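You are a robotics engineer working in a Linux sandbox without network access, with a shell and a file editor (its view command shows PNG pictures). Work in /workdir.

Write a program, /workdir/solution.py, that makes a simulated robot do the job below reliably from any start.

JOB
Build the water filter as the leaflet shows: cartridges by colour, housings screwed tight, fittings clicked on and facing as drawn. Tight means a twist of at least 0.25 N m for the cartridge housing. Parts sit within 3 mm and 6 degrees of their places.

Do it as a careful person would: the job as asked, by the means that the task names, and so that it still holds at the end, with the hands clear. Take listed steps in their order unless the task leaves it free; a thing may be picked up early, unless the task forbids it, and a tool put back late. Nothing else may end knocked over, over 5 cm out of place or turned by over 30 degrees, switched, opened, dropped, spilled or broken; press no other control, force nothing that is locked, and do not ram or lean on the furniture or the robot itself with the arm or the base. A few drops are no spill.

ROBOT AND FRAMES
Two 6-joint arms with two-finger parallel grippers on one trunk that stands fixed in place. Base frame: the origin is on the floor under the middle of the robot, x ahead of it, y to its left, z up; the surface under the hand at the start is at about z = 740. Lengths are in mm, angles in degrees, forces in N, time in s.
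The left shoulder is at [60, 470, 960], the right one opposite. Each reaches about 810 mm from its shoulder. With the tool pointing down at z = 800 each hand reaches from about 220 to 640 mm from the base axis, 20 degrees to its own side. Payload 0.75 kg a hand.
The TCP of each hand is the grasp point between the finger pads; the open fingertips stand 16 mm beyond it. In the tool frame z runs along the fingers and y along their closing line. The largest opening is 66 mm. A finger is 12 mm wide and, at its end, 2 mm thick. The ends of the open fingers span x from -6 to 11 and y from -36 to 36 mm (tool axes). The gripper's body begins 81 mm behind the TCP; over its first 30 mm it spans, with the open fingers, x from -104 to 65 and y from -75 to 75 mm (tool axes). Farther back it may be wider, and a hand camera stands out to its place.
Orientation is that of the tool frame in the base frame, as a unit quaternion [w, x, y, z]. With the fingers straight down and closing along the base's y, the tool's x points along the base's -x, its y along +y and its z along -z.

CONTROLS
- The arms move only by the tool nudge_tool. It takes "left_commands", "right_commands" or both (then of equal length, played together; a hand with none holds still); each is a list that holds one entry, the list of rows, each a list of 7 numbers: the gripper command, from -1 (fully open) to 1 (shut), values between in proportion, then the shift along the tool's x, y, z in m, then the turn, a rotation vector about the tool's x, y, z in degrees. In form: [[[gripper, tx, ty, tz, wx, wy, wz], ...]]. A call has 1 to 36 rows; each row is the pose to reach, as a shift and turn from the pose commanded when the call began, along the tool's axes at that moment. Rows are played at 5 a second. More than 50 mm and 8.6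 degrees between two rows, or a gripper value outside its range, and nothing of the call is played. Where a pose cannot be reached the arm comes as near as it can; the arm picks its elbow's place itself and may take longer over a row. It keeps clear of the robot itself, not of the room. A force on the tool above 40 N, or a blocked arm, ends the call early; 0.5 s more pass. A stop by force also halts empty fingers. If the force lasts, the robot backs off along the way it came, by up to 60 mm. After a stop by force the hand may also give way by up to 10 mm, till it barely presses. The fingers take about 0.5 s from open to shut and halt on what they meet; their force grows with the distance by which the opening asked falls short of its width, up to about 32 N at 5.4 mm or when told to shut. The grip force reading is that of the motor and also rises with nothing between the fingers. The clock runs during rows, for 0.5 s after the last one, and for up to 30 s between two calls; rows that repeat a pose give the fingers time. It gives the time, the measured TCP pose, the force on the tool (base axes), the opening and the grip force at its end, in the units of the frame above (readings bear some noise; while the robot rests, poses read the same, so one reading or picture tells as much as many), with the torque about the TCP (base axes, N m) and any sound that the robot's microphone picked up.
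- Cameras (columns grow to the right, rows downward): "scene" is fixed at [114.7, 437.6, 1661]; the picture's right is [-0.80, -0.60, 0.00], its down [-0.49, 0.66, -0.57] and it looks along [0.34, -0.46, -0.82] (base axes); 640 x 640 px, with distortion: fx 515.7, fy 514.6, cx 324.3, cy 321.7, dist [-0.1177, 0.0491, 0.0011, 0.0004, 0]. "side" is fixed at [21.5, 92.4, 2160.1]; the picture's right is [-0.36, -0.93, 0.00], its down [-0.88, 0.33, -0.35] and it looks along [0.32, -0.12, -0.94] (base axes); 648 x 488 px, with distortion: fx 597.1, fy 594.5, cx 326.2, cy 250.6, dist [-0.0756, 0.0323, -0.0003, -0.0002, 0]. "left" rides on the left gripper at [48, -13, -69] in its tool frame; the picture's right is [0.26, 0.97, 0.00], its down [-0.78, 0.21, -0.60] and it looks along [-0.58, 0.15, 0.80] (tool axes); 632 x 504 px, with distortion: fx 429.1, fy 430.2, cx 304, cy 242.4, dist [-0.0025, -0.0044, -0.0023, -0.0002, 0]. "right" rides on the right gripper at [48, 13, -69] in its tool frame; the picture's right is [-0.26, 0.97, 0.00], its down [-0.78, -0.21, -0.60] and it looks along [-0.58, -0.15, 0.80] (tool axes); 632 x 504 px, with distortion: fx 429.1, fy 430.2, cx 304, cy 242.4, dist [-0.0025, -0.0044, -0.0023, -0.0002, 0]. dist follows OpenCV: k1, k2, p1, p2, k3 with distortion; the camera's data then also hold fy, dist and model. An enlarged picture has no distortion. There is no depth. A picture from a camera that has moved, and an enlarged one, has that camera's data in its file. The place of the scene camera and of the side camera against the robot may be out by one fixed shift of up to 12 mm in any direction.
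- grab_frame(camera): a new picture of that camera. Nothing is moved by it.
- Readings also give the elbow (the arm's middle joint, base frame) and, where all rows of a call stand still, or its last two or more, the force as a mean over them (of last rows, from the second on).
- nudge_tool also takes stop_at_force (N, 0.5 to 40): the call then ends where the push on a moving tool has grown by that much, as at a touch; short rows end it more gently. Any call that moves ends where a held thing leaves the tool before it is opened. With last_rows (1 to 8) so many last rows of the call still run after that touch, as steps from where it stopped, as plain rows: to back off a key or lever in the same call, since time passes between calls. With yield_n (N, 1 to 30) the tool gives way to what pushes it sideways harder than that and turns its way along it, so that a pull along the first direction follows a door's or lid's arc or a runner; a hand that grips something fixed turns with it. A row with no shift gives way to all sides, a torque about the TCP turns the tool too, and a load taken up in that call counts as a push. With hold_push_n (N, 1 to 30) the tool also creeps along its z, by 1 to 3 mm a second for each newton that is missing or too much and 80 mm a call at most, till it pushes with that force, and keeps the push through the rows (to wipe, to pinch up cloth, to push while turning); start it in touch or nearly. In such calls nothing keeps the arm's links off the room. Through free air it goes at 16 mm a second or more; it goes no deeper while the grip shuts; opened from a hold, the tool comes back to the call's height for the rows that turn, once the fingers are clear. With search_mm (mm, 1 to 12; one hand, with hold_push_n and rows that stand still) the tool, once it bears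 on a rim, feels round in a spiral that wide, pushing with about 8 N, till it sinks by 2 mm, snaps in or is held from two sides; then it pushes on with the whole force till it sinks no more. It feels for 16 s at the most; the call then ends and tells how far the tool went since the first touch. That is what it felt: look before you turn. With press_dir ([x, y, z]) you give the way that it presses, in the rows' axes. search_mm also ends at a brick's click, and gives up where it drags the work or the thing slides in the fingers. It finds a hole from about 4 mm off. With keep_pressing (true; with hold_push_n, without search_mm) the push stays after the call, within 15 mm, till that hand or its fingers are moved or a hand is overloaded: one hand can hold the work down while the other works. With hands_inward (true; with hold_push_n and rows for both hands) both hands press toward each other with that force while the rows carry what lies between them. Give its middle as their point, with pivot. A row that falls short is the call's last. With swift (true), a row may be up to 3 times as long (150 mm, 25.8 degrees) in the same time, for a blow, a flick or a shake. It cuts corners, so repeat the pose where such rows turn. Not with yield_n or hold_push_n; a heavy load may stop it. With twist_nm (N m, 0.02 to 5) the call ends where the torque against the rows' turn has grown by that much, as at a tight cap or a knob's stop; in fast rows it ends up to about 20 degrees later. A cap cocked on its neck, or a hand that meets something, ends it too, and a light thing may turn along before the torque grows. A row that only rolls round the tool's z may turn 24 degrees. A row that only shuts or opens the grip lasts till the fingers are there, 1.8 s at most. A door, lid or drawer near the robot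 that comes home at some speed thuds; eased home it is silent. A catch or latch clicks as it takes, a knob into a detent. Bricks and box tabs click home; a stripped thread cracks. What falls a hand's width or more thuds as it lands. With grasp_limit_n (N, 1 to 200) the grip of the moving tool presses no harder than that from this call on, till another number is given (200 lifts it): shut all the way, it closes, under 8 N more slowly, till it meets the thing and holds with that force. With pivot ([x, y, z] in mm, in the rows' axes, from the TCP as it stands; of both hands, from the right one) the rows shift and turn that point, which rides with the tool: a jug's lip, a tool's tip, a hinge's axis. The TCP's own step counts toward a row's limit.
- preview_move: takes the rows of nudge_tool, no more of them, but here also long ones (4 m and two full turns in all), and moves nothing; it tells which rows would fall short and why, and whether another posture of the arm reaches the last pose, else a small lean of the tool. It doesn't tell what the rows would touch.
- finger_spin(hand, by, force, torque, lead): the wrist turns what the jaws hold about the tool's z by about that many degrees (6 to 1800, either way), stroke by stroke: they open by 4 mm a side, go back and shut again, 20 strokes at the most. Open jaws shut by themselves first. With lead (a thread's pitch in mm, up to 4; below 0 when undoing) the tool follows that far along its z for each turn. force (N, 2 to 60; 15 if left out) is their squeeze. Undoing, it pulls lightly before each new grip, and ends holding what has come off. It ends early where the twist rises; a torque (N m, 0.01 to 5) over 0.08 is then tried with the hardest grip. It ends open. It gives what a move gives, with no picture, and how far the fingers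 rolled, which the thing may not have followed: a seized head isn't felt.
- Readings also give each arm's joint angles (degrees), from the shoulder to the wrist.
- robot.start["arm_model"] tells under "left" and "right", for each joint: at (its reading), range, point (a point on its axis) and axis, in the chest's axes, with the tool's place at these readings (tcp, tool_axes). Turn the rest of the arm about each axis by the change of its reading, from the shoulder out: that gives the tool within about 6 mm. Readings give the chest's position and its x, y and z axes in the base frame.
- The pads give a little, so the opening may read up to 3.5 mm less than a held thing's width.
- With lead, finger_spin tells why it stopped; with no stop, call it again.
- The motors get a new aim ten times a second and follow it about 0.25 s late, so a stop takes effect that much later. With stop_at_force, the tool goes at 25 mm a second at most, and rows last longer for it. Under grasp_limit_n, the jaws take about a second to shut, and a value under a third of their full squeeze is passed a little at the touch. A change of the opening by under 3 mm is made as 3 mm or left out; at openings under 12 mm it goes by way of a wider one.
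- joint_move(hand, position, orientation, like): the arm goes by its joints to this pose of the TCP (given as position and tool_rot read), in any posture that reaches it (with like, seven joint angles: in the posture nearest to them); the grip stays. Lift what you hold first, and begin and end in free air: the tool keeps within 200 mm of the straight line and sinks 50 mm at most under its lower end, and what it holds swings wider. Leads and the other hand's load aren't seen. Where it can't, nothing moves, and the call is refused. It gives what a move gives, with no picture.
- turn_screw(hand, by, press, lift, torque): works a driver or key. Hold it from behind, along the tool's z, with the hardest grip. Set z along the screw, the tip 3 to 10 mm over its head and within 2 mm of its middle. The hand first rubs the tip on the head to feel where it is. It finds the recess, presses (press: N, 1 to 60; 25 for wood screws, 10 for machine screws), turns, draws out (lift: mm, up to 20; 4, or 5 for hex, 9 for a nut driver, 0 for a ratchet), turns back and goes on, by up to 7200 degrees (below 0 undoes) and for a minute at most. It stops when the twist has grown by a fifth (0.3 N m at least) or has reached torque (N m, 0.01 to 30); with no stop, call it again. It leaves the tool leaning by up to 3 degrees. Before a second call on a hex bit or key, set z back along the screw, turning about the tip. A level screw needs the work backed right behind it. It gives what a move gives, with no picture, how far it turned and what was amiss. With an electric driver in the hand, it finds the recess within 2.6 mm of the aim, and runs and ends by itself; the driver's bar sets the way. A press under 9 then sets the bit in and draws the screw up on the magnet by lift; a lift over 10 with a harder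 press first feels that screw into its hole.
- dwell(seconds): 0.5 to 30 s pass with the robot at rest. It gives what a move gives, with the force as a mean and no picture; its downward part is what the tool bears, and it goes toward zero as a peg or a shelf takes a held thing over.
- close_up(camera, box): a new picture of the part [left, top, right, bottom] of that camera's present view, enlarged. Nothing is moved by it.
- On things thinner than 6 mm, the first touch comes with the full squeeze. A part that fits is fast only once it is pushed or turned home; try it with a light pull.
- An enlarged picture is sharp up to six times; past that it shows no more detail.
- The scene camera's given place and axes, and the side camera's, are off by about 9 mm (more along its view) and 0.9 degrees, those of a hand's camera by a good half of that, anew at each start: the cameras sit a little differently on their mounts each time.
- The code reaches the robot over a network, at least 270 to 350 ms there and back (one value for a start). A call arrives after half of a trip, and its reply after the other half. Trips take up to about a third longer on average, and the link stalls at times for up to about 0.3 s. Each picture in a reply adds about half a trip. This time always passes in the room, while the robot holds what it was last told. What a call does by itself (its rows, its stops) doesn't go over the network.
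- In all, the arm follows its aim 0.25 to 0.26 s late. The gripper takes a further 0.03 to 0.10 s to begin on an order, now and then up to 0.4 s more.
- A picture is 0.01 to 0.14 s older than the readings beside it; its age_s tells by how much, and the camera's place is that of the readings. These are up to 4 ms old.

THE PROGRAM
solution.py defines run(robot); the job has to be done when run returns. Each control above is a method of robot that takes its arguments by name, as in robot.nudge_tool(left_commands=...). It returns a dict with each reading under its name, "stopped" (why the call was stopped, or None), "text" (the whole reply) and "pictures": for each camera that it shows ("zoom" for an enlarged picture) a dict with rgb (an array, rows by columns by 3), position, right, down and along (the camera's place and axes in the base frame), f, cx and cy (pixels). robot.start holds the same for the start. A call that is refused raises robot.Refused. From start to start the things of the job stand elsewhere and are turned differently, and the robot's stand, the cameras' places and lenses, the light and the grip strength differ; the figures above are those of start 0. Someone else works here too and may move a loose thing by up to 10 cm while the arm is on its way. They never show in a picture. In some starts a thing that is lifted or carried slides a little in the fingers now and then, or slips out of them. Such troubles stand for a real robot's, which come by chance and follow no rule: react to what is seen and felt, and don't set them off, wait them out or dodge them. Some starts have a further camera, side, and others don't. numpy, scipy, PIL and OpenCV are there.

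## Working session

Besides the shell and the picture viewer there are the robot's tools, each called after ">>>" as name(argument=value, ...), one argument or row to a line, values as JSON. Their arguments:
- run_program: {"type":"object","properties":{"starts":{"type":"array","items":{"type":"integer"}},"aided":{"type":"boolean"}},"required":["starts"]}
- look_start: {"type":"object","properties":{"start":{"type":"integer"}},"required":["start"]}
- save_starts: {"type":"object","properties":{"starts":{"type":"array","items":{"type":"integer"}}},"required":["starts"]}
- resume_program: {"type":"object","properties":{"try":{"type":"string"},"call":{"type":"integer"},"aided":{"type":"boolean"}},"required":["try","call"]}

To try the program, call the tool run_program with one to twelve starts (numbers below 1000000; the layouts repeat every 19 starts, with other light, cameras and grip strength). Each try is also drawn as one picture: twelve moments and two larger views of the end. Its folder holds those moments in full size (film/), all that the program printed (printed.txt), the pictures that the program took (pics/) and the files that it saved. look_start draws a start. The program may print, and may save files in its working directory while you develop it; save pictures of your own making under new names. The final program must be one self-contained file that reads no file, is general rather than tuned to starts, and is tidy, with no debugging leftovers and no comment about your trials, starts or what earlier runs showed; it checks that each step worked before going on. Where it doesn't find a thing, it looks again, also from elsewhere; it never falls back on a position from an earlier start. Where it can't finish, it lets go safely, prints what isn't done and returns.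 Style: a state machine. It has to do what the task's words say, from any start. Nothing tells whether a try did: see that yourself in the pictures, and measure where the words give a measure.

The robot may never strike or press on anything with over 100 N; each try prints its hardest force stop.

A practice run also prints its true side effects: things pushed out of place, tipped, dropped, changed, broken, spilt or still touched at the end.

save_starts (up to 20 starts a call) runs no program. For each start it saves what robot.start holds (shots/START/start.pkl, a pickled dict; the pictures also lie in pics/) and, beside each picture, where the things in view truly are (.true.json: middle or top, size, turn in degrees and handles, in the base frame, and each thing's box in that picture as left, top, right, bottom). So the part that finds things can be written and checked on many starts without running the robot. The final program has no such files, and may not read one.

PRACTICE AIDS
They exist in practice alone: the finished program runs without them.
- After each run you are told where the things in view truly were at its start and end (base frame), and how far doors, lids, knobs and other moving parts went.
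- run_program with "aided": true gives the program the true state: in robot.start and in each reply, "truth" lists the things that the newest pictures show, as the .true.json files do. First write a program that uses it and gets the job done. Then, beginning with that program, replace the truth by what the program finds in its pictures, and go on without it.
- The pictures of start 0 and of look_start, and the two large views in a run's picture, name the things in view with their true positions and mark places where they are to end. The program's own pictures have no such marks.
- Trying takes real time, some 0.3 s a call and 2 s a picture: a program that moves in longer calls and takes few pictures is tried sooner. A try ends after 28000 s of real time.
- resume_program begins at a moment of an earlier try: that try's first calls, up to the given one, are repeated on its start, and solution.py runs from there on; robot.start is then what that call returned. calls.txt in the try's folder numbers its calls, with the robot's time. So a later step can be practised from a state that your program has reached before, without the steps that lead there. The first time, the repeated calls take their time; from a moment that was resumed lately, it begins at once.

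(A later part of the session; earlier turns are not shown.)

```bash
cd /workdir && cat src/f_arm.py src/g_calibration.py src/h_world.py
```

```text
# ---------------------------------------------------------------- the arms

ERROR_SPREAD = np.array([2.0] * 6 + [4.0] * 3 + [0.5] * 3 + [4.0] * 3 + [0.3] * 3)
JOINT_STIFFNESS = np.array([43, 265, 227, 78, 37, 10.4])


class Mishap(Exception):
    """Something did not go as planned."""


def slack(hand, q):
    """Middle and half width of the band in which each joint rests beside its aim."""
    T, elbow, wrist, _ = chain(hand, q)
    out = unit((wrist - SHOULDER[hand])[:2])
    sag = (np.array([elbow, wrist, T[:3, 3]]) - SHOULDER[hand])[:, :2] @ out @ [1.1e-3, 1.55e-3, 1.0e-3]
    sag = max(sag, 0.4)
    return np.array([0, sag, 0.35, 0, 0.15, 0]), np.array([0.16, 0.8 * sag, 0.3, 0.1, 0.22, 0.08])


def stride(hand, a, b, pace):
    """How many rows a move of the joints takes, at so many mm to the row."""
    T = forward(hand, np.linspace(a, b, 9))
    steps = difference(T[:-1], T[1:]) * 8
    return max(norm(steps[:, :3]).max() / pace, norm(steps[:, 3:]).max() / 7.5, abs(b - a).max() / 9)


class Arm:
    """One arm: its readings, the errors of these readings, and moves that allow for its friction."""

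    def __init__(self, rig, hand):
        self.rig, self.hand = rig, hand
        self.errors = np.zeros(18)
        self.grip, self.heard = -1.0, 0
        self.read(rig.robot.start)
        self.aim = self.q - slack(hand, self.q)[0]
        self.mount = inverse(forward(hand, self.q)) @ View(rig.robot.start["pictures"][hand]).given

    def read(self, reply):
        """Takes the joint angles, sharpened by the finer reading of the pose."""
        w, x, y, z = reply[self.hand + "_tool_rot"]
        T = pose(reply[self.hand + "_position"], Rotation.from_quat([x, y, z, w]).as_matrix())
        q = np.delete(np.array(reply[self.hand + "_joint angles"], float), 2)
        weight = np.array([20, 20, 20, 12, 12, 12.0])
        J = jacobian(self.hand, q) * weight[:, None]
        miss = difference(forward(self.hand, q), T) * weight
        self.q = q + np.linalg.solve(J.T @ J + 900 * np.eye(6), J.T @ miss)
        self.width = reply[self.hand + "_grip_width"]
        self.force = np.array(reply[self.hand + "_contact_force"])
        self.torque = np.array(reply[self.hand + "_ft_torque"])

    def stand(self, errors):
        return moved(np.eye(4), errors[12:], SHOULDER[self.hand])

    def tool_at(self, q, errors=None):
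        errors = self.errors if errors is None else errors
        return self.stand(errors) @ forward(self.hand, q + errors[:6])

    def lens(self, errors=None):
        """The pose of the hand's camera in the tool frame."""
        return moved(self.mount, (self.errors if errors is None else errors)[6:12], self.mount[:3, 3])

    def camera_at(self, q):
        return self.tool_at(q) @ self.lens()

    def joints(self, T):
        """The joint readings at which the tool truly has these poses."""
        return joints_for(self.hand, inverse(self.stand(self.errors)) @ T) - self.errors[:6]

    @property
    def tool(self):
        return self.tool_at(self.q)

    @property
    def shape(self):
        return hand_shape(self.hand, round(self.width))

    def look(self, at=None, radius=None):
        """A picture from the hand's camera, enlarged about a point if one is given."""
        view = self.rig.picture(self.hand, self.camera_at(self.q), at, radius)
        view.arm, view.q, view.pose = self, self.q, self.camera_at(self.q)
        view.screens = [(fingers_shape(round(self.width)), self.tool)]
        return view

    def send(self, aims, **options):
        """Plays joint aims as rows; a stop on the way is a mishap."""
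        for first in range(0, len(aims), 36):
            part = np.array(aims[first:first + 36])
            steps = inverse(forward(self.hand, self.aim)) @ forward(self.hand, part)
            rows = np.c_[np.full(len(part), self.grip), steps[:, :3, 3] / 1000, rot_vector(steps)]
            reply = self.rig.call("nudge_tool", **{self.hand + "_commands": [rows.tolist()]}, **options)
            self.aim = part[-1]
            self.heard += reply["text"].count("click")
            if reply["stopped"] or "out of reach" in reply["text"]:
                self.aim = self.q - slack(self.hand, self.q)[0]
                raise Mishap(reply["stopped"] or "the arm fell short")

    def follow(self, path, pace=35.0, push=None, free=True, **options):
        """Goes through joint readings, each aim set past the friction; push is a force on top of that."""
        if not (joint_margin(np.array(path)) > -4).all():
            raise Mishap("a pose is out of reach")
        middle, half = slack(self.hand, self.q)
        side = np.clip((self.aim + middle - self.q) / half, -1, 1)
        aims, last = [self.aim], self.q

        def head_for(q):
            middle, half = slack(self.hand, q)
            aim = q - middle + half * side
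            if push is not None:
                aim += push @ jacobian(self.hand, q)[:3] / 1000 / np.radians(np.radians(JOINT_STIFFNESS))
            count = max(stride(self.hand, aims[-1], aim, 42 if push is None else 14), stride(self.hand, last, q, pace))
            aims.extend(np.linspace(aims[-1], aim, int(count) + 2)[1:])

        for index, q in enumerate(path):
            moving = abs(q - last) > 0.05
            side = np.where(moving, np.sign(q - last), side)
            if index == 0:
                head_for(last)
            head_for(q)
            last = q
        self.send(aims[1:] + aims[-1:], **options)
        if free and push is None:
            middle, half = slack(self.hand, self.q)
            found = (self.aim + middle - self.q) / half
            self.aim = self.aim + 0.6 * half * (np.where(moving, side, np.clip(found, -1, 1)) - found)

    def line(self, T, step=8.0):
        """Joint readings along the straight way to a tool pose."""
        start = self.tool
        way = difference(start, T)
        count = int(max(norm(way[:3]) / step, norm(way[3:]) / 5)) + 1
        return self.joints(np.array([moved(start, way * k / count, start[:3, 3]) for k in range(1, count + 1)]))

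    def glide(self, T, step=8.0, **options):
        self.follow(self.line(T, step), **options)

    def settle(self, T, point=TIP, within=(0.6, 1.2), tries=6):
        """Brings the tool to a pose, until a point of it is within (level, height) of its place."""
        for _ in range(tries):
            miss = difference(self.tool, T, point)
            if norm(miss[:2]) < within[0] and abs(miss[2]) < within[1] and norm(miss[3:]) < 0.8:
                return
            self.glide(T)
        if norm(difference(self.tool, T, point)[:3]) > 6:
            raise Mishap("the hand is held up")

    def relaxed(self):
        """Aims that lead to where the joints pull neither way."""
        aim = self.q - slack(self.hand, self.q)[0]
        return list(np.linspace(self.aim, aim, int(stride(self.hand, self.aim, aim, 42)) + 2)[1:])

    def jaws(self, width, limit=200.0, rows=3):
        self.grip = float(np.clip(1 - 2 * width / OPEN, -1, 1))
        aims = self.relaxed()
        self.send(aims + aims[-1:] * rows, grasp_limit_n=limit)


class Rig:
    """The robot, with both arms kept up to date by every reply."""

    def __init__(self, robot):
        self.robot = robot
        self.arms = {hand: Arm(self, hand) for hand in HANDS}
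        self.cameras = {name: View(picture) for name, picture in robot.start["pictures"].items()}

    def call(self, control, **arguments):
        reply = getattr(self.robot, control)(**arguments)
        for arm in self.arms.values():
            if arm.hand + "_position" in reply:
                arm.read(reply)
        return reply

    def picture(self, camera, T, at=None, radius=None):
        """A new picture of a camera that has pose T: whole, or the part round a point."""
        whole = self.cameras[camera]
        whole.pose = T
        if at is not None:
            half = whole.size / whole.size.min() * max(radius * whole.scale(at), whole.size.min() / 12)
            if half[0] < 0.42 * whole.size[0]:
                middle = np.clip(whole.pixels(at), half, whole.size - half)
                box = np.r_[middle - half, middle + half].round().astype(int).tolist()
                return View(self.call("close_up", camera=camera, box=box)["pictures"]["zoom"])
        return View(self.call("grab_frame", camera=camera)["pictures"][camera])


# ---------------------------------------------------------------- calibration

def viewpoints(arm, target, distances, tilts):
    """Joint readings at which the hand's camera sees a point just beyond the fingertips."""
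    lens = arm.lens()
    sight = lens[:3, :3] @ unit([0, -0.25, 1])
    tilt, azimuth, roll, distance = (a.ravel() for a in np.meshgrid(
        tilts, np.arange(0, 360, 30), np.arange(0, 360, 30), distances))
    R = about(2, azimuth) @ about(1, 180 - tilt) @ about(2, roll) @ align(sight, Z)
    q = arm.joints(pose(target - R @ lens[:3, 3] - (R @ sight) * distance[:, None], R))
    return q[joint_margin(q) > 6]


def solve_errors(arms, sights, base):
    """Fits the errors of the arms and the base's place to sights: {view: (base as seen, weight)}."""
    groups = []
    for hand in HANDS:
        views = [view for view in sights if view.arm is arms[hand]]
        if views:
            groups.append((arms[hand], views, np.array([view.q for view in views]),
                           *map(np.array, zip(*(sights[view] for view in views)))))

    def placed(x):
        return moved(base, np.r_[x[-3:-1], 0, 0, 0, x[-1]], base[:3, 3])

    def residuals(x):
        errors = dict(zip(HANDS, x[:36].reshape(2, 18)))
        rows = [x[:36] / np.tile(ERROR_SPREAD, 2), x[36:] / 30]
        for arm, _, q, seen, weight in groups:
            cameras = arm.tool_at(q, errors[arm.hand]) @ arm.lens(errors[arm.hand])
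            rows.append((weight @ difference(cameras @ seen, placed(x), SHAPES["base"].centre)[..., None]).ravel())
        return np.concatenate(rows)

    start = np.r_[arms["left"].errors, arms["right"].errors, 0, 0, 0]
    result = least_squares(residuals, start, loss="soft_l1", f_scale=2.5, max_nfev=12)
    for hand, errors in zip(HANDS, result.x[:36].reshape(2, 18)):
        arms[hand].errors = errors
    views = [view for group in groups for view in group[1]]
    return placed(result.x), dict(zip(views, norm(result.fun[39:].reshape(-1, 6))))


def sight_base(view, base, reach):
    """The base as one view shows it and the weight of that sight, or None."""
    shape = SHAPES["base"]
    view.pose = view.arm.camera_at(view.q)
    starts = [T for _, T in search([view], shape, base, reach, np.arange(-8, 9, 2))] if reach else [base]
    fit = max((fit_pose([view], shape, T, np.full(6, 0.02), reach=8) for T in starts), key=lambda fit: fit.quality)
    fit = fit_pose([view], shape, fit.pose, np.full(6, 0.001))
    view.fit = fit
    if fit.quality < 0.62 or fit.seen < 0.25:
        return None
    spread = np.linalg.inv(fit.information + 1e-4 * np.eye(6)) + np.diag([0.25] * 3 + [0.08] * 3) ** 2
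    return inverse(view.pose) @ fit.pose, np.linalg.cholesky(np.linalg.inv(spread)).T


def spot_base(views):
    """The rough pose of the base, from the first view that shows it clearly, or None."""
    shape, fits = SHAPES["base"], []
    for view in views:
        for score, T in Overhead([view]).candidates("base", 0, 3):
            if score > 0.2:
                fit = fit_pose([view], shape, search([view], shape, T, 15, range(-6, 7, 2))[0][1], np.full(6, 0.02), reach=8)
                if fit.seen > 0.6 and fit.quality > 0.6:
                    fits.append(fit)
        if any(fit.quality > 0.76 for fit in fits):
            break
    return levelled(max(fits, key=lambda fit: fit.quality).pose, TABLE) if fits else None


def calibrate(arms, views, base):
    """Finds the errors of the arms from their views of the base; returns its pose and the good views."""
    shown = {view: len(Outline(view, SHAPES["base"], base)) for view in views}
    sights = {}
    for view in sorted(views, key=shown.get, reverse=True):
        known = sum(other.arm is view.arm for other in sights)
        sight = shown[view] > 100 and sight_base(view, base, 70 if known < 3 else 25)
        if sight:
            sights[view] = sight
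            base, _ = solve_errors(arms, sights, base)
    for limit in (12, 7):
        sights = {view: sight for view in views if (sight := sight_base(view, base, 0))}
        if not sights:
            break
        base, misses = solve_errors(arms, sights, base)
        sights = {view: sight for view, sight in sights.items() if misses[view] < limit}
        base, _ = solve_errors(arms, sights, base)
    for view in views:
        view.pose = view.arm.camera_at(view.q)
        view.screens = [(view.screens[0][0], view.arm.tool_at(view.q))]
    return base, list(sights)


# ---------------------------------------------------------------- what is where

KIT = ["base", "leaflet", "rack", "seal", "housing", "plug", "cap", "gauge", "strainer", "resin", "carbon",
       "sediment", "elbow", "faucet", "stand", "collar"]
FIXTURES = {"base", "leaflet", "rack", "stand"}
FLOORS = {"seal": (0, 24), "faucet": (0, 7)}
STANDING = np.array([0.01, 0.01, 0.5, 2, 2, 0.01])
LYING = np.array([0.01, 0.01, 0.1, 0.03, 0.03, 0.01])


def judge(views, kind, T, others, reach=0.0, turns=(0,)):
    """Fits a resting thing in the views that show it best; its quality is the mean of their own fits."""
    shape = SHAPES[kind]
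    stiffness = STANDING if abs(T[2, 2]) > 0.99 else LYING
    centre = apply(T, shape.centre)
    views = [view for view in views if view.inside(view.pixels(centre), -shape.size * view.scale(centre) / 2)]
    outlines = [Outline(view, shape, T, others) for view in views]
    worth = [len(o) ** 2 / o.whole * np.sqrt(o.view.scale(centre)) for o in outlines]
    views = [views[i] for i in np.argsort(worth)[::-1][:4] if worth[i] > 0.3 * max(worth)]
    if views and reach:
        T = search(views, shape, T, reach, turns, others, 1)[0][1]
    fit = fit_pose(views, shape, T, stiffness, others, reach=6, rounds=5)
    if fit.quality > 0.15:
        fit = fit_pose(views, shape, fit.pose, stiffness, others, anchor=T, rounds=4)
        fits = [fit_pose([view], shape, fit.pose, np.full(6, 0.3), others, reach=3, rounds=3) for view in views]
        fit.seen = sum(own.seen for own in fits)
        fit.quality = sum(own.quality * own.seen for own in fits) / (fit.seen + 0.1)
    return fit


class Thing:
    """A thing of the kit; it has no pose while it is lost or held, and a seat once it is mounted."""

    def __init__(self, kind):
        self.kind, self.shape = kind, SHAPES[kind]
        self.pose = self.seat = None
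        self.travel = 0.0

    @property
    def centre(self):
        return apply(self.pose, self.shape.centre)


class World:
    """The things on the table, as far as they are known."""

    def __init__(self):
        self.things = [Thing(kind) for kind in KIT for _ in range(COUNTS.get(kind, 1))]
        self.base = self.things[0]
        self.inland = None

    @property
    def surveyed(self):
        return self.inland is not None

    def of(self, kind):
        return [thing for thing in self.things if thing.kind == kind]

    def known(self, *but):
        return [thing for thing in self.things if thing.pose is not None and thing not in but]

    def others(self, *but):
        return [(thing.shape, thing.pose) for thing in self.known(*but)]

    def move_base(self, T):
        self.base.pose = levelled(T, TABLE)
        for thing in self.known():
            if thing.seat:
                thing.pose = thing.seat.pose(self.base.pose)

    def overlaps(self, shape, T):
        points = apply(T, shape.marks[::3, :3])
        return any((other.distance(apply(inverse(P), points)) < -1).mean() > 0.12 for other, P in self.others()
                   if norm(apply(P, other.centre) - apply(T, shape.centre)) < other.size + shape.size)

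    def find(self, views, things, anywhere=False):
        """Looks over the table for things that have no pose; with anywhere, also on the base and the rack."""
        overhead = Overhead(views)
        if not self.surveyed:
            self.inland = overhead.table(self.base.pose[:3, 3])
        explained = set(self.of("rack") + self.of("faucet") + [self.base] * anywhere)
        for kind in KIT:
            wanted = [thing for thing in things if thing.kind == kind]
            if wanted:
                for thing in set(self.known()) - explained:
                    overhead.explain(thing.shape, thing.pose)
                    explained.add(thing)
                for fit in self.sightings(overhead, kind, len(wanted), anywhere):
                    if wanted and fit.quality > 0.48 and not self.overlaps(SHAPES[kind], fit.pose):
                        wanted.pop().pose = fit.pose

    def sightings(self, overhead, kind, count, anywhere):
        """Fits of a kind of thing at its likeliest places, best first."""
        free = PLACES[..., 0] > self.base.pose[0, 3] + 100 if kind == "leaflet" else self.inland > 20
        floors = [(TABLE + height, free) for height in FLOORS.get(kind, (0,))]
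        for host, height in ((self.base, DECK), (self.of("rack")[0], 16)):
            if anywhere and kind not in FIXTURES and host.pose is not None:
                level = np.dstack([PLACES, np.full(free.shape, TABLE + 8)])
                floors.append((TABLE + height, host.shape.distance(apply(inverse(host.pose), level)) < 0))
        guesses = [guess for rest in range(len(RESTS[kind])) for floor, where in floors
                   for guess in overhead.candidates(kind, rest, 5 + count, where, floor)]
        guesses = [(score, T) for score, T in guesses if score > 0.15 and not self.overlaps(SHAPES[kind], T)]
        guesses.sort(key=lambda guess: -guess[0])
        reach, turns = (12, range(-10, 11, 5)) if kind == "faucet" else (0, ())
        fits = [(score, judge(overhead.views, kind, T, self.others(), reach, turns))
                for score, T in guesses[:24] if score > 0.4 * guesses[0][0]]
        return [fit for score, fit in sorted(fits, key=lambda pair: -pair[1].quality - 0.3 * pair[0])]


class Terrain:
    """Height maps of the things, widened by four margins; beside the table there may be walls."""

    def __init__(self, world, *but, more=()):
        height = np.full(np.multiply(PLACES.shape[:2], 2), 0 if world.surveyed else 130, np.float32)
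        for shape, T in [*world.others(*but), *more]:
            points = apply(T, shape.cloud)
            rows, columns = cells(np.array([points.min(0) - 2, points.max(0) + 4]), 2)
            patch = height[slice(*rows), slice(*columns)]
            if patch.size:
                places = (np.moveaxis(np.indices(patch.shape), 0, -1) + [rows[0], columns[0]]) * CELL / 2 + CORNER
                places = np.c_[places.reshape(-1, 2), np.full(patch.size, TABLE)]
                into = inverse(T)
                top = shape.crossing(apply(into, places), apply(into, places.mean(0) + Z * 1e5), 0) * 1e5
                np.maximum(patch, top.reshape(patch.shape), out=patch, casting="unsafe")
        along = world.inland[60:120].any(0) if world.surveyed else abs(PLACES[0, :, 1]) < 640
        beside = cv2.dilate(np.uint8(along)[None], np.ones((1, 19)))[0] == 0
        height[:, np.repeat(beside, 2)] = 900
        self.maps = TABLE + np.array([cv2.dilate(height, cv2.getStructuringElement(cv2.MORPH_ELLIPSE, (size, size)))
                                      for size in (3, 5, 11, 21)])
        self.room = cv2.distanceTransform(np.uint8(height == 0), cv2.DIST_L2, 5) * CELL / 2

    def gap(self, points, margin):
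        """How far points are above the map of a margin."""
        return points[..., 2] - self.maps[(margin, *cells(points, 2))]
```

```bash
cd /workdir && cat src/i_planner.py
```

```text
# ---------------------------------------------------------------- planning

BACK = 45.0


def round_z(*headings):
    return about(2, np.array(headings or range(0, 180, 15)))[..., 0]


def round_y(*slopes):
    return about(1, np.array(slopes, float))[..., 0]


# Where a thing may be gripped: point, closing lines, width, depth on the pads, cost.
SITES = {
    **{name: [((0, 0, 73), [Y], 36, 6, 0), ((0, 0, 46), [Y], 36, 6, 0.6)] for name in STATIONS},
    "housing": [((0, 0, 100), [Y], 55, 6, 0), ((0, 0, 58), [Y], 50.5, 6, 0.3), ((0, 0, 58), [Y], 50.5, 12, 0.9),
                ((0, 0, 8), [Y], 55.4, 8, 0.7)],
    "seal": [((0, 24.8, 2.3), [Y], 6, 10.5, 0), ((0, 24.8, 2.3), [Y], 6, 13.5, 1.5)],
    "plug": [((0, 0, 15.5), [Y], 22.8, 12.5, 0), ((0, 0, 17), [Y], 22.8, 13, 0.5)],
    "strainer": [((0, 0, 18), [Y], 19.6, 12.5, 0), ((0, 0, 19.5), [Y], 19.6, 13, 0.5)],
    "cap": [((0, 0, 14), [Y], 29, 9, 0)],
    "collar": [((0, 0, 5.5), [Y], 35.6, 12.5, 0), ((0, 0, 7), [Y], 35.6, 13, 0.5)],
    "gauge": [((0, 0, 45), [X], 42, 10.5, 0), ((0, 0, 47), [Y], 16.2, 8, 0), ((0, 0, 10), round_z(), 26, 10, 0.6),
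              ((0, 0, 45), round_y(-50, -35, -18, 18, 35, 50), 42, 11.5, 0.5)],
    "elbow": [((0, 0, 29), round_z(60, 75, 90, 105, 120), 31, 8, 0), ((-8, 0, 33.8), [X], 47.3, 12.5, 0.8),
              ((0, 0, 13), round_z(), 31, 10, 0.4), ((0, 0, 22), [Z], 44, 10, 0.8)],
    "faucet": [((0, 0, 52), round_z(), 10.8, 11.5, 0.1), ((0, 0, 80), round_z(), 10.8, 12, 0.2),
               ((0, 0, 17), round_z(), 32, 9, 0), ((33, 0, 123.6), [Z], 10.8, 12.5, 2.5)],
}
STOPOVER_RESTS = {"housing": [0, 1], "gauge": [0, 1], "elbow": [0, 1, 2], "faucet": [1, 2], "strainer": [0, 1],
                  **{name: [0, 1] for name in STATIONS}}


@lru_cache(None)
def hand_cloud(hand, opening):
    """Points on a hand, and for each the margin that it has to keep."""
    solids = hand_shape(hand, opening).solids
    points = np.vstack([solid.surface(7.0 if index < 2 else 18.0) for index, solid in enumerate(solids)])
    points = points[(points[:, 2] > -25) | (np.arange(len(points)) % 3 == 0) | (points[:, 2] < -74)]
    points = np.random.default_rng(0).permutation(points).astype(np.float32)
    return points, (points[:, 2] < -25).astype(int)


@lru_cache(None)
def grasps(kind):
    """Tool poses in the frame of a thing that the open hand can enter, with width, opening and cost."""
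    found = []
    for point, lines, width, depth, cost in SITES[kind]:
        opening = min(round(width) + (8 if kind == "seal" else 12), OPEN)
        points = hand_shape("left", opening).cloud
        points = np.vstack([points[points[:, 2] > -130] - Z * back for back in (0, 12, 25)])
        shut = fingers_shape(round(width) + 4).cloud
        for line, slant, flip in product(lines, range(-180, 180, 5 if kind in ROUND else 10), (0, 180)):
            R = align(Y, line) @ about(1, 180 + slant) @ about(2, flip)
            T = pose(point - R @ [TIP[0], 0, depth], R)
            if SHAPES[kind].distance(apply(T, shut)).min() > 0.5 and SHAPES[kind].distance(apply(T, points)).min() > 2.5:
                found.append((T, width, opening, cost))
    return tuple(map(np.array, zip(*found)))


def clearance_cost(hand, tools, opening, terrain):
    """The cost of the hand's nearness to things at these poses; infinite where it would touch."""
    points, margins = hand_cloud(hand, opening)
    cost = np.zeros(len(tools))
    for part in (slice(0, 40), slice(40, None)):
        for index in np.array_split(np.flatnonzero(cost < np.inf), len(tools) // 2000 + 1):
            at = apply(tools[index].astype(np.float32), points[part])
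            for wider, (least, price) in enumerate((((-2.6, 3), np.inf), ((-3, 7), 1.2), ((-3, 14), 0.4))):
                near = (terrain.gap(at, margins[part] + wider) < np.take(least, margins[part])).any(1)
                cost[index[near]] = np.maximum(cost[index[near]], price)
                index, at = index[~near], at[~near]
    return cost


def forearm_gap(hand, q, terrain):
    """How far the forearm stays above the things."""
    _, elbow, wrist, _ = chain(hand, q)
    return terrain.gap(np.linspace(wrist, elbow, 10)[1:7], 3).min(0) - 40


def posture_cost(arm, tools):
    """The cost of the arm's posture at these poses; infinite where it has none."""
    q = arm.joints(tools)
    lean = angle(tools[..., :3, 2], -Z)
    cost = ((lean / 50) ** 2 + (tools[..., 2, 1] / 0.45) ** 2 + (np.maximum(62 - q[..., 2], 0) / 20) ** 2
            + (np.maximum(28 - q[..., 4], 0) / 12) ** 2 + (np.maximum(12 - joint_margin(q), 0) / 8) ** 2)
    return np.where((joint_margin(q) > 1.5) & (lean < 95), cost, np.inf)


def tool_cost(arm, tools, opening, lift, terrain):
    """The cost of working at these poses, coming along the tool and leaving upward or the other way round."""
    cost = posture_cost(arm, tools)
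    index = np.flatnonzero(cost < np.inf)
    behind = tools[index] @ pose(-Z * BACK)
    reached = np.minimum(joint_margin(arm.joints(behind)), joint_margin(arm.joints(shifted(tools[index], Z * lift))))
    cost[index[(reached < 0.5) | (forearm_gap(arm.hand, arm.joints(tools[index]), terrain) < 0)]] = np.inf
    for back in (0, BACK):
        index = np.flatnonzero(cost < np.inf)
        cost[index] += clearance_cost(arm.hand, tools[index] @ pose(-Z * back), opening, terrain)
    return cost


class Places:
    """Places for a thing, each with the poses that are as good as one another there."""

    def __init__(self, poses, travel=0.0, host=None, cost=0.0):
        self.poses, self.travel, self.host, self.cost = np.array(poses), travel, host, cost

    def costs(self, arm, holds, openings, terrain):
        """The cost of each place, pose and hold."""
        cost = np.full((*self.poses.shape[:2], len(holds)), np.inf)
        tilts = (self.poses[0, :, None] @ holds)[..., 2, :3]
        level = ((abs(tilts[..., 1]) < 0.66) & (tilts[..., 2] < 0.1)).any(0)
        for opening in set(openings[level]):
            index = np.flatnonzero(level & (openings == opening))
            tools = self.poses[:, :, None] @ holds[index]
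            cost[..., index] = tool_cost(arm, tools.reshape(-1, 4, 4), opening, self.travel + 25,
                                         terrain).reshape(tools.shape[:3])
        return cost


def equivalents(kind, T, step=10):
    """The poses that look like T: a round thing may be turned about its axis."""
    if kind not in ROUND:
        return T[None]
    if abs(T[2, 2]) > 0.9:
        return T @ pose(R=about(2, np.arange(0, 360, step)))
    across = unit(np.cross(Z, T[:3, 2]))
    return pose(T[:3, 3], np.c_[np.cross(across, T[:3, 2]), across, T[:3, 2]] @ about(2, np.arange(-40, 41, 10)))


def stopovers(world, thing, terrain, away_from=None):
    """Places on the table, or on the stand, where a thing can wait."""
    kind, turns = thing.kind, pose(R=about(2, np.arange(0, 360, 30)))
    room = np.minimum(terrain.room[::2, ::2], world.inland - 25)
    room[(PLACES[..., 0] < 280) | (np.min([norm(PLACES - at[:2]) for at in SHOULDER.values()], 0) > 620)] = 0
    if away_from is not None:
        room[norm(PLACES - away_from[:2]) < 190] = 0
    spots = []
    while room.max() > 25 and len(spots) < 70:
        spots.append(PLACES[np.unravel_index(room.argmax(), room.shape)])
        room[norm(PLACES - spots[-1]) < 35 + 0.1 * abs(spots[-1][1])] = 0
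    spots = pose(np.c_[np.reshape(spots, (-1, 2)), np.full(len(spots), TABLE)])
    found = []
    for index in STOPOVER_RESTS.get(kind, [0]):
        poses = shifted(spots[:, None] @ turns @ RESTS[kind][index], Z * 3 * (kind == "seal"))
        points = apply(poses, thing.shape.cloud[::3])
        free = (terrain.room[cells(points, 2)] > 12).all(-1) & (world.inland[cells(points)] > 30).all(-1)
        if kind in ROUND and index == 0:
            poses = [equivalents(kind, T, 20) for T in poses[free.all(1), 0]]
        else:
            poses = poses[free][:, None]
        if len(poses):
            found.append(Places(poses, cost=0.5 * (index > 0)))
    stand = world.of("stand")[0]
    if kind == "faucet" and stand.pose is not None:
        found.append(Places((levelled(stand.pose, TABLE + 10.4) @ turns)[:, None], 14.3, stand, 1.5))
    return found


class Transfer:
    """One move of a thing: the arm, the hold, the pose it is taken at, and where it goes."""

    def __init__(self, arm, hold, width, opening, source, places, poses):
        self.arm, self.hold, self.width, self.opening = arm, hold, width, opening
        self.source, self.places, self.poses = source, places, poses


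def pick_cost(arms, thing, terrain):
    """The cost of taking a thing with each of its equivalent poses, each arm and each hold."""
    holds, _, openings, _ = grasps(thing.kind)
    source = Places([equivalents(thing.kind, thing.pose)], thing.travel)
    return np.stack([source.costs(arm, holds, openings, terrain)[0] for arm in arms], 1)


def plan(arms, world, thing, goal, terrain, ahead=None, away_from=None):
    """The first transfer of the cheapest chain that brings a thing to the goal, or None. Given the
    terrain that lies ahead, the thing is only brought to where it can wait for that time."""
    holds, widths, openings, own = grasps(thing.kind)

    def step(places):
        costs = [places.costs(arm, holds, openings, ahead or terrain).min(1) for arm in arms]
        return np.stack(costs, 1) + places.cost + own

    first = pick_cost(arms, thing, terrain)
    if first.min() == np.inf:
        return None
    stops, onward = [goal], step(goal)
    if ahead or (first.min(0) + onward).min() > 4.5:
        stops += stopovers(world, thing, ahead or terrain, away_from)
        steps = np.concatenate([onward, *map(step, stops[1:])])
        rest = np.r_[0, np.full(len(steps) - 1, np.inf)]
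        for _ in range(3):
            rest = np.minimum(rest, 3 + (steps + (steps + rest[:, None, None]).min(0)).min((1, 2)))
        rest[0] = np.inf if ahead else 0
        onward = steps + rest[:, None, None]
    total = first.min(0) + onward
    if total.min() == np.inf:
        return None
    place, hand, hold = np.unravel_index(total.argmin(), total.shape)
    places, poses = [(places, poses) for places in stops for poses in places.poses][place]
    source = equivalents(thing.kind, thing.pose)[first[:, hand, hold].argmin()]
    transfer = Transfer(arms[hand], holds[hold], widths[hold], openings[hold], source, places, poses)
    transfer.cost = total.min()
    return transfer
```

```bash
cd /workdir && cat src/j_skills.py
```

```text
# ---------------------------------------------------------------- skills

PARK = np.array([0, -25, 105, 0, 90, 0.0])
SURVEY = np.array([[19, 21, 72, -46, 95, -109], [7, 24, 59, -23, 102, -57], [-2, 4, 84, -11, 113, -24],
                   [-14, 9, 81, 27, 89, 102], [11, 17, 74, 27, 57, 95], [19, -11, 113, 45, 53, 82],
                   [42, 20, 66, 24, 99, 53], [20, 6, 88, 27, 103, 10]], float)
HELD = np.array([0.2] * 3 + [0.1] * 3)
FIXED = np.array([0.3, 0.3, 0.5, 4, 4, 1])
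PECKS = np.vstack([np.zeros((2, 3)), round_z(0, 120, 240, 60, 180, 300) * 1.3, round_z(30, 150, 270, 90, 210, 330) * 2.3])
SQUEEZE = {"seal": 10.0}
TIGHT = 0.5


def ascent(hand, q, level):
    """Joint readings on the way straight up to a level, the wrist kept as it is."""
    path = [q]
    while (rise := level - forward(hand, path[-1])[2, 3]) > 3 and len(path) < 20:
        J = jacobian(hand, path[-1])[:3, :3]
        step = np.linalg.solve(J.T @ J + 0.01 * np.eye(3), J[2] * min(rise, 25))
        path.append(np.r_[np.clip(path[-1][:3] + step, *JOINT_RANGE[:3].T), q[3:]])
    return path


def best(fits):
    return max(fits, key=lambda fit: fit.quality)


class Worker:
    """What the robot does with one arm at a time, while the other is parked."""

    def __init__(self, robot):
        self.rig, self.world = Rig(robot), World()
        self.arms = list(self.rig.arms.values())
        self.load = self.hold = None

    # Getting about

    def use(self, arm):
        if arm is not self.arm:
            self.travel(PARK)
            self.arm = arm

    def travel(self, goal):
        """Goes to joint readings: up, across at the lowest level that is clear, and down."""
        arm, hand = self.arm, self.arm.hand
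        if joint_margin(goal) < -4:
            raise Mishap("a pose is out of reach")
        cloud = hand_cloud(hand, round(arm.width))[0]
        if self.load:
            cloud = np.vstack([cloud, apply(inverse(self.hold), self.load.shape.cloud)])
        terrain, routes = Terrain(self.world), []
        for level in np.arange(TABLE + 40, TABLE + 400, 25):
            up, down = ascent(hand, arm.q, level), ascent(hand, goal, level)
            across = np.linspace(up[-1], down[-1], int(stride(hand, up[-1], down[-1], 15)) + 2)
            gap = min(terrain.gap(apply(arm.tool_at(across), cloud), 3).min(), forearm_gap(hand, across, terrain).min())
            routes.append((gap - 0.01 * level, up[1:] + down[::-1]))
            if gap > 25:
                break
        arm.follow(max(routes, key=lambda route: route[0])[1])

    def look_from(self, postures):
        views = []
        for q in postures:
            self.travel(q)
            views.append(self.arm.look())
        return views

    def look_round(self, point, count):
        """Pictures of a place from as different sides as the arm can get to."""
        arm, terrain = self.arm, Terrain(self.world)
        q = viewpoints(arm, point, [250, 320], [10, 25, 40, 52])
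        tools = arm.tool_at(q)
        q = q[(tools[:, 2, 3] > TABLE + 165) & (tools[:, 0, 3] < 600) & (q[:, 4] > 20) & (abs(q[:, 5]) < 130)
              & (abs(q[:, 3]) < 100)]
        q = q[terrain.gap(apply(arm.tool_at(q), arm.shape.cloud[::5]), 3).min(1, initial=99) > 25]
        chosen, tour = [], [arm.q]
        for _ in range(min(count, len(q))):
            apart = np.min([norm((q - other) * [2, 2, 1.5, 1, 1, 0.6]) for other in chosen or tour], 0)
            chosen.append(q[apart.argmax() if chosen else apart.argmin()])
        while chosen:
            tour.append(chosen.pop(np.argmin([abs(other - tour[-1]).max() for other in chosen])))
        return self.look_from(tour[1:])

    # Looking closely

    def observe(self, thing, expected):
        """The pose of a loose thing that should rest before the hand's camera."""
        views, others = [self.arm.look()], self.world.others(thing)
        fit = judge(views, thing.kind, expected, others)
        if fit.quality < 0.7:
            turns = (0,) if thing.kind in ROUND and abs(expected[2, 2]) > 0.99 else range(-30, 31, 6)
            fit = best([fit, judge(views, thing.kind, expected, others, 25, turns)])
        if fit.quality < 0.45:
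            thing.pose = None
            raise Mishap(f"the {thing.kind} is not where it was")
        thing.pose = fit.pose
        return fit.pose

    def regard_load(self, view):
        """Finds how the load sits in the fingers."""
        shape, tool, others = self.load.shape, self.arm.tool, self.world.others()
        fit = fit_pose([view], shape, self.load_pose, HELD, others)
        if fit.quality < 0.7:
            slips = [moved(np.eye(4), np.array([x, 0, z, 0, turn, 0.0]), TIP / 2)
                     for x, z, turn in product((-4, 0, 4), (-3, 3), (-20, -7, 7, 20))]
            fit = best([fit, *(fit_pose([view], shape, tool @ slip @ inverse(self.hold), HELD, others) for slip in slips)])
        if fit.quality < 0.35:
            raise Mishap(f"the {self.load.kind} is not seen in the fingers")
        self.hold = inverse(fit.pose) @ tool

    def regard_host(self, view, host):
        """The pose, as this view has it, of the base or of another thing that takes a part."""
        others = self.world.others(host) + ([(self.load.shape, self.load_pose)] if self.load else [])
        fit = fit_pose([view], host.shape, host.pose, FIXED, others, reach=5)
        if fit.quality < 0.55:
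            starts = search([view], host.shape, host.pose, 25, range(-6, 7, 2), others)
            fit = best([fit, *(fit_pose([view], host.shape, T, FIXED, others) for _, T in starts)])
        if fit.quality < 0.4:
            raise Mishap(f"the {host.kind} is not where it was")
        if host is self.world.base:
            self.world.move_base(fit.pose)
        return fit.pose

    def line_up(self, host, local):
        """Looks at the load and at its host; returns the pose that the load is to get."""
        view = self.arm.look()
        self.regard_load(view)
        return self.regard_host(view, host) @ local

    # Handling

    @property
    def load_pose(self):
        return self.arm.tool @ inverse(self.hold)

    def height_over(self, target):
        return self.load_pose[2, 3] - target[2, 3]

    def bring(self, target, shift, within=(0.45, 1.2)):
        self.arm.settle(shifted(target, shift) @ self.hold, inverse(self.hold)[:3, 3], within)

    def lower(self, target, height, force=0.0):
        self.arm.glide(shifted(target, Z * height) @ self.hold, free=False, push=-Z * force)

    def pick(self, thing, transfer):
        self.use(transfer.arm)
        arm = self.arm
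        arm.jaws(transfer.opening)
        self.travel(arm.joints(transfer.source @ transfer.hold @ pose(-Z * BACK)))
        source = self.observe(thing, transfer.source)
        change = difference(transfer.source, source, thing.shape.centre)
        if norm(change[:3]) > 7 or norm(change[3:]) > 9:
            return False
        arm.settle(source @ transfer.hold @ pose(-Z * BACK / 2), within=(1.5, 3))
        arm.settle(source @ transfer.hold, within=(0.9, 1.0))
        arm.jaws(0, SQUEEZE.get(thing.kind, 200.0), 6)
        if not -4.5 < arm.width - transfer.width < 3:
            self.let_go(transfer.opening)
            raise Mishap(f"the fingers missed the {thing.kind}")
        self.load, self.hold, thing.pose = thing, inverse(source) @ arm.tool, None
        arm.glide(shifted(arm.tool, Z * (thing.travel + 25)))
        thing.travel = 0.0
        self.regard_load(arm.look())
        return True

    def let_go(self, opening):
        arm = self.arm
        if self.load:
            self.load.pose, self.load = self.load_pose, None
        arm.jaws(opening, rows=4)
        arm.glide(arm.tool @ pose(-Z * BACK))

    def carry(self, transfer):
        """Brings the load over its place; returns the pose chosen there."""
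        terrain = Terrain(self.world, transfer.places.host)
        places = Places([transfer.poses], transfer.places.travel)
        holds = np.array([self.hold, transfer.hold])
        actual, planned = places.costs(self.arm, holds, np.full(2, transfer.opening), terrain)[0].T
        cost = np.minimum(actual, planned + 2 + posture_cost(self.arm, transfer.poses @ self.hold))
        if cost.min() == np.inf:
            raise Mishap(f"the {self.load.kind} sits badly in the fingers")
        target = transfer.poses[cost.argmin()]
        self.travel(self.arm.joints(shifted(target, Z * (places.travel + 25)) @ self.hold))
        return target

    def set_down(self, target):
        self.regard_load(self.arm.look())
        self.bring(target, Z * 5, (2, 2))
        self.lower(target, -3)

    def insert(self, host, local, travel, entry):
        """Lowers the load onto or into its host; it is clear of it at travel, and fits closely below entry."""
        target = self.line_up(host, local)
        for height in sorted({travel, entry}, reverse=True):
            self.bring(target, Z * (height + 7), (1, 2))
            target = self.line_up(host, local)
        for peck in PECKS:
            self.bring(target, peck + Z * (entry + 2.5))
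            self.lower(shifted(target, peck), max(entry - 9, -3), 2)
            if self.height_over(target) < entry - 2.8:
                self.lower(target, -2, 2)
                return self.line_up(host, local)
            self.arm.glide(shifted(target, Z * (entry + 5)) @ self.hold)
            target = self.line_up(host, local)
        raise Mishap(f"the {self.load.kind} does not go on")

    def push_home(self, host, local, target):
        """Pushes harder and harder till the load clicks."""
        self.arm.heard = 0
        for force in (6, 12, 18, 24, 28):
            self.lower(target, -3, force)
            if self.arm.heard:
                break
        self.arm.send(self.arm.relaxed())
        return self.line_up(host, local)

    def hook_seal(self, local):
        """Dips the far side of the seal behind its boss and draws it up to it, ready to drop."""
        base = self.world.base
        self.bring(self.line_up(base, local), Z * 20, (1, 2))
        target = self.line_up(base, local)
        grip = apply(target @ self.hold, TIP)
        inward = unit((target[:3, 3] - grip) * [1, 1, 0])
        target = moved(target, np.r_[inward * 0.3, np.cross(Z, inward) * 10], grip)
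        lowest = apply(target @ self.hold, fingers_shape(6).cloud)[:, 2].min()
        target = shifted(target, Z * (TABLE + DECK + 15.4 - lowest))
        self.bring(target, inward * 1.5 + Z * 9)
        self.bring(target, inward * 1.5, (0.6, 0.8))
        self.lower(shifted(target, -inward * 1.2), 0)

    def best_stroke(self, housing):
        """The arm and the tool poses of a long and easy clockwise stroke on a housing's cap."""
        holds = grasps("housing")[0] @ pose(X * TIP[0])
        holds = holds[(holds[:, 2, 3] > 90) & (holds[:, 2, 2] < -0.6)]
        poses = equivalents("housing", housing.pose)[::-1]
        terrain, options = Terrain(self.world, housing), []
        for arm, count in product(self.arms, (19, 13, 10, 7, 5)):
            windows = (np.arange(len(poses))[:, None] + np.arange(count)) % len(poses)
            cost = Places([poses]).costs(arm, holds, np.full(len(holds), OPEN), terrain)[0][windows].max(1)
            q = arm.joints(poses[:, None] @ holds)[windows]
            cost[~(abs(np.diff(q, axis=1)).max((1, 3)) < 25)] = np.inf
            start, hold = np.unravel_index(cost.argmin(), cost.shape)
            options.append((cost.min() + 25 / count + 0.5 * (arm is not self.arm), arm, poses[windows[start]] @ holds[hold]))
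        cost, arm, tools = min(options, key=lambda option: option[0])
        if cost == np.inf:
            raise Mishap("no arm can turn the housing")
        return arm, inverse(housing.pose) @ tools

    def twist(self):
        return abs(self.arm.torque @ self.arm.tool[:3, 2])

    def screw(self, housing):
        """Turns a housing stroke by stroke till it is tight."""
        arm, stroke = self.best_stroke(housing)
        self.use(arm)
        arm.jaws(OPEN)
        self.travel(arm.joints(housing.pose @ stroke[0] @ pose(-Z * BACK)))
        place = levelled(self.observe(housing, housing.pose), housing.pose[2, 3])
        arm.settle(place @ stroke[0] @ pose(-Z * BACK / 2), within=(1.5, 3))
        turned_so_far = 0
        while turned_so_far < 1300:
            tools = shifted(place, -Z * min(turned_so_far / 120, 6)) @ stroke
            arm.settle(tools[0], within=(0.9, 2))
            arm.jaws(0, rows=5)
            if abs(arm.width - 55) > 4:
                break
            tight = self.turn(tools)
            done = int(norm(rot_vector(inverse(tools) @ arm.tool)).argmin())
            turned_so_far += max(done, 3) * 10
            if tight:
                return self.let_go(OPEN)
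            arm.jaws(OPEN)
            arm.follow(arm.joints(tools[done::-1]))
        self.let_go(OPEN)
        raise Mishap("the housing does not get tight")

    def turn(self, tools):
        """One stroke, pressing down; tells whether the thread has come tight."""
        arm = self.arm
        halves = [moved(a, difference(a, b) * share, a[:3, 3]) for a, b in zip(tools, tools[1:]) for share in (0.5, 1)]
        try:
            arm.follow(arm.joints(np.array(halves[:-3])), push=-Z * 8, twist_nm=0.3)
            if self.twist() < 0.25:
                return False
        except Mishap:
            pass
        here = arm.tool
        axis = tools[:, :3, 3].mean(0)
        for degrees in (4, 7, 10, 13, 16):
            arm.glide(moved(here, np.r_[0, 0, 0, 0, 0, -degrees], axis), push=-Z * 8)
            if self.twist() > TIGHT:
                return True
        return False
```

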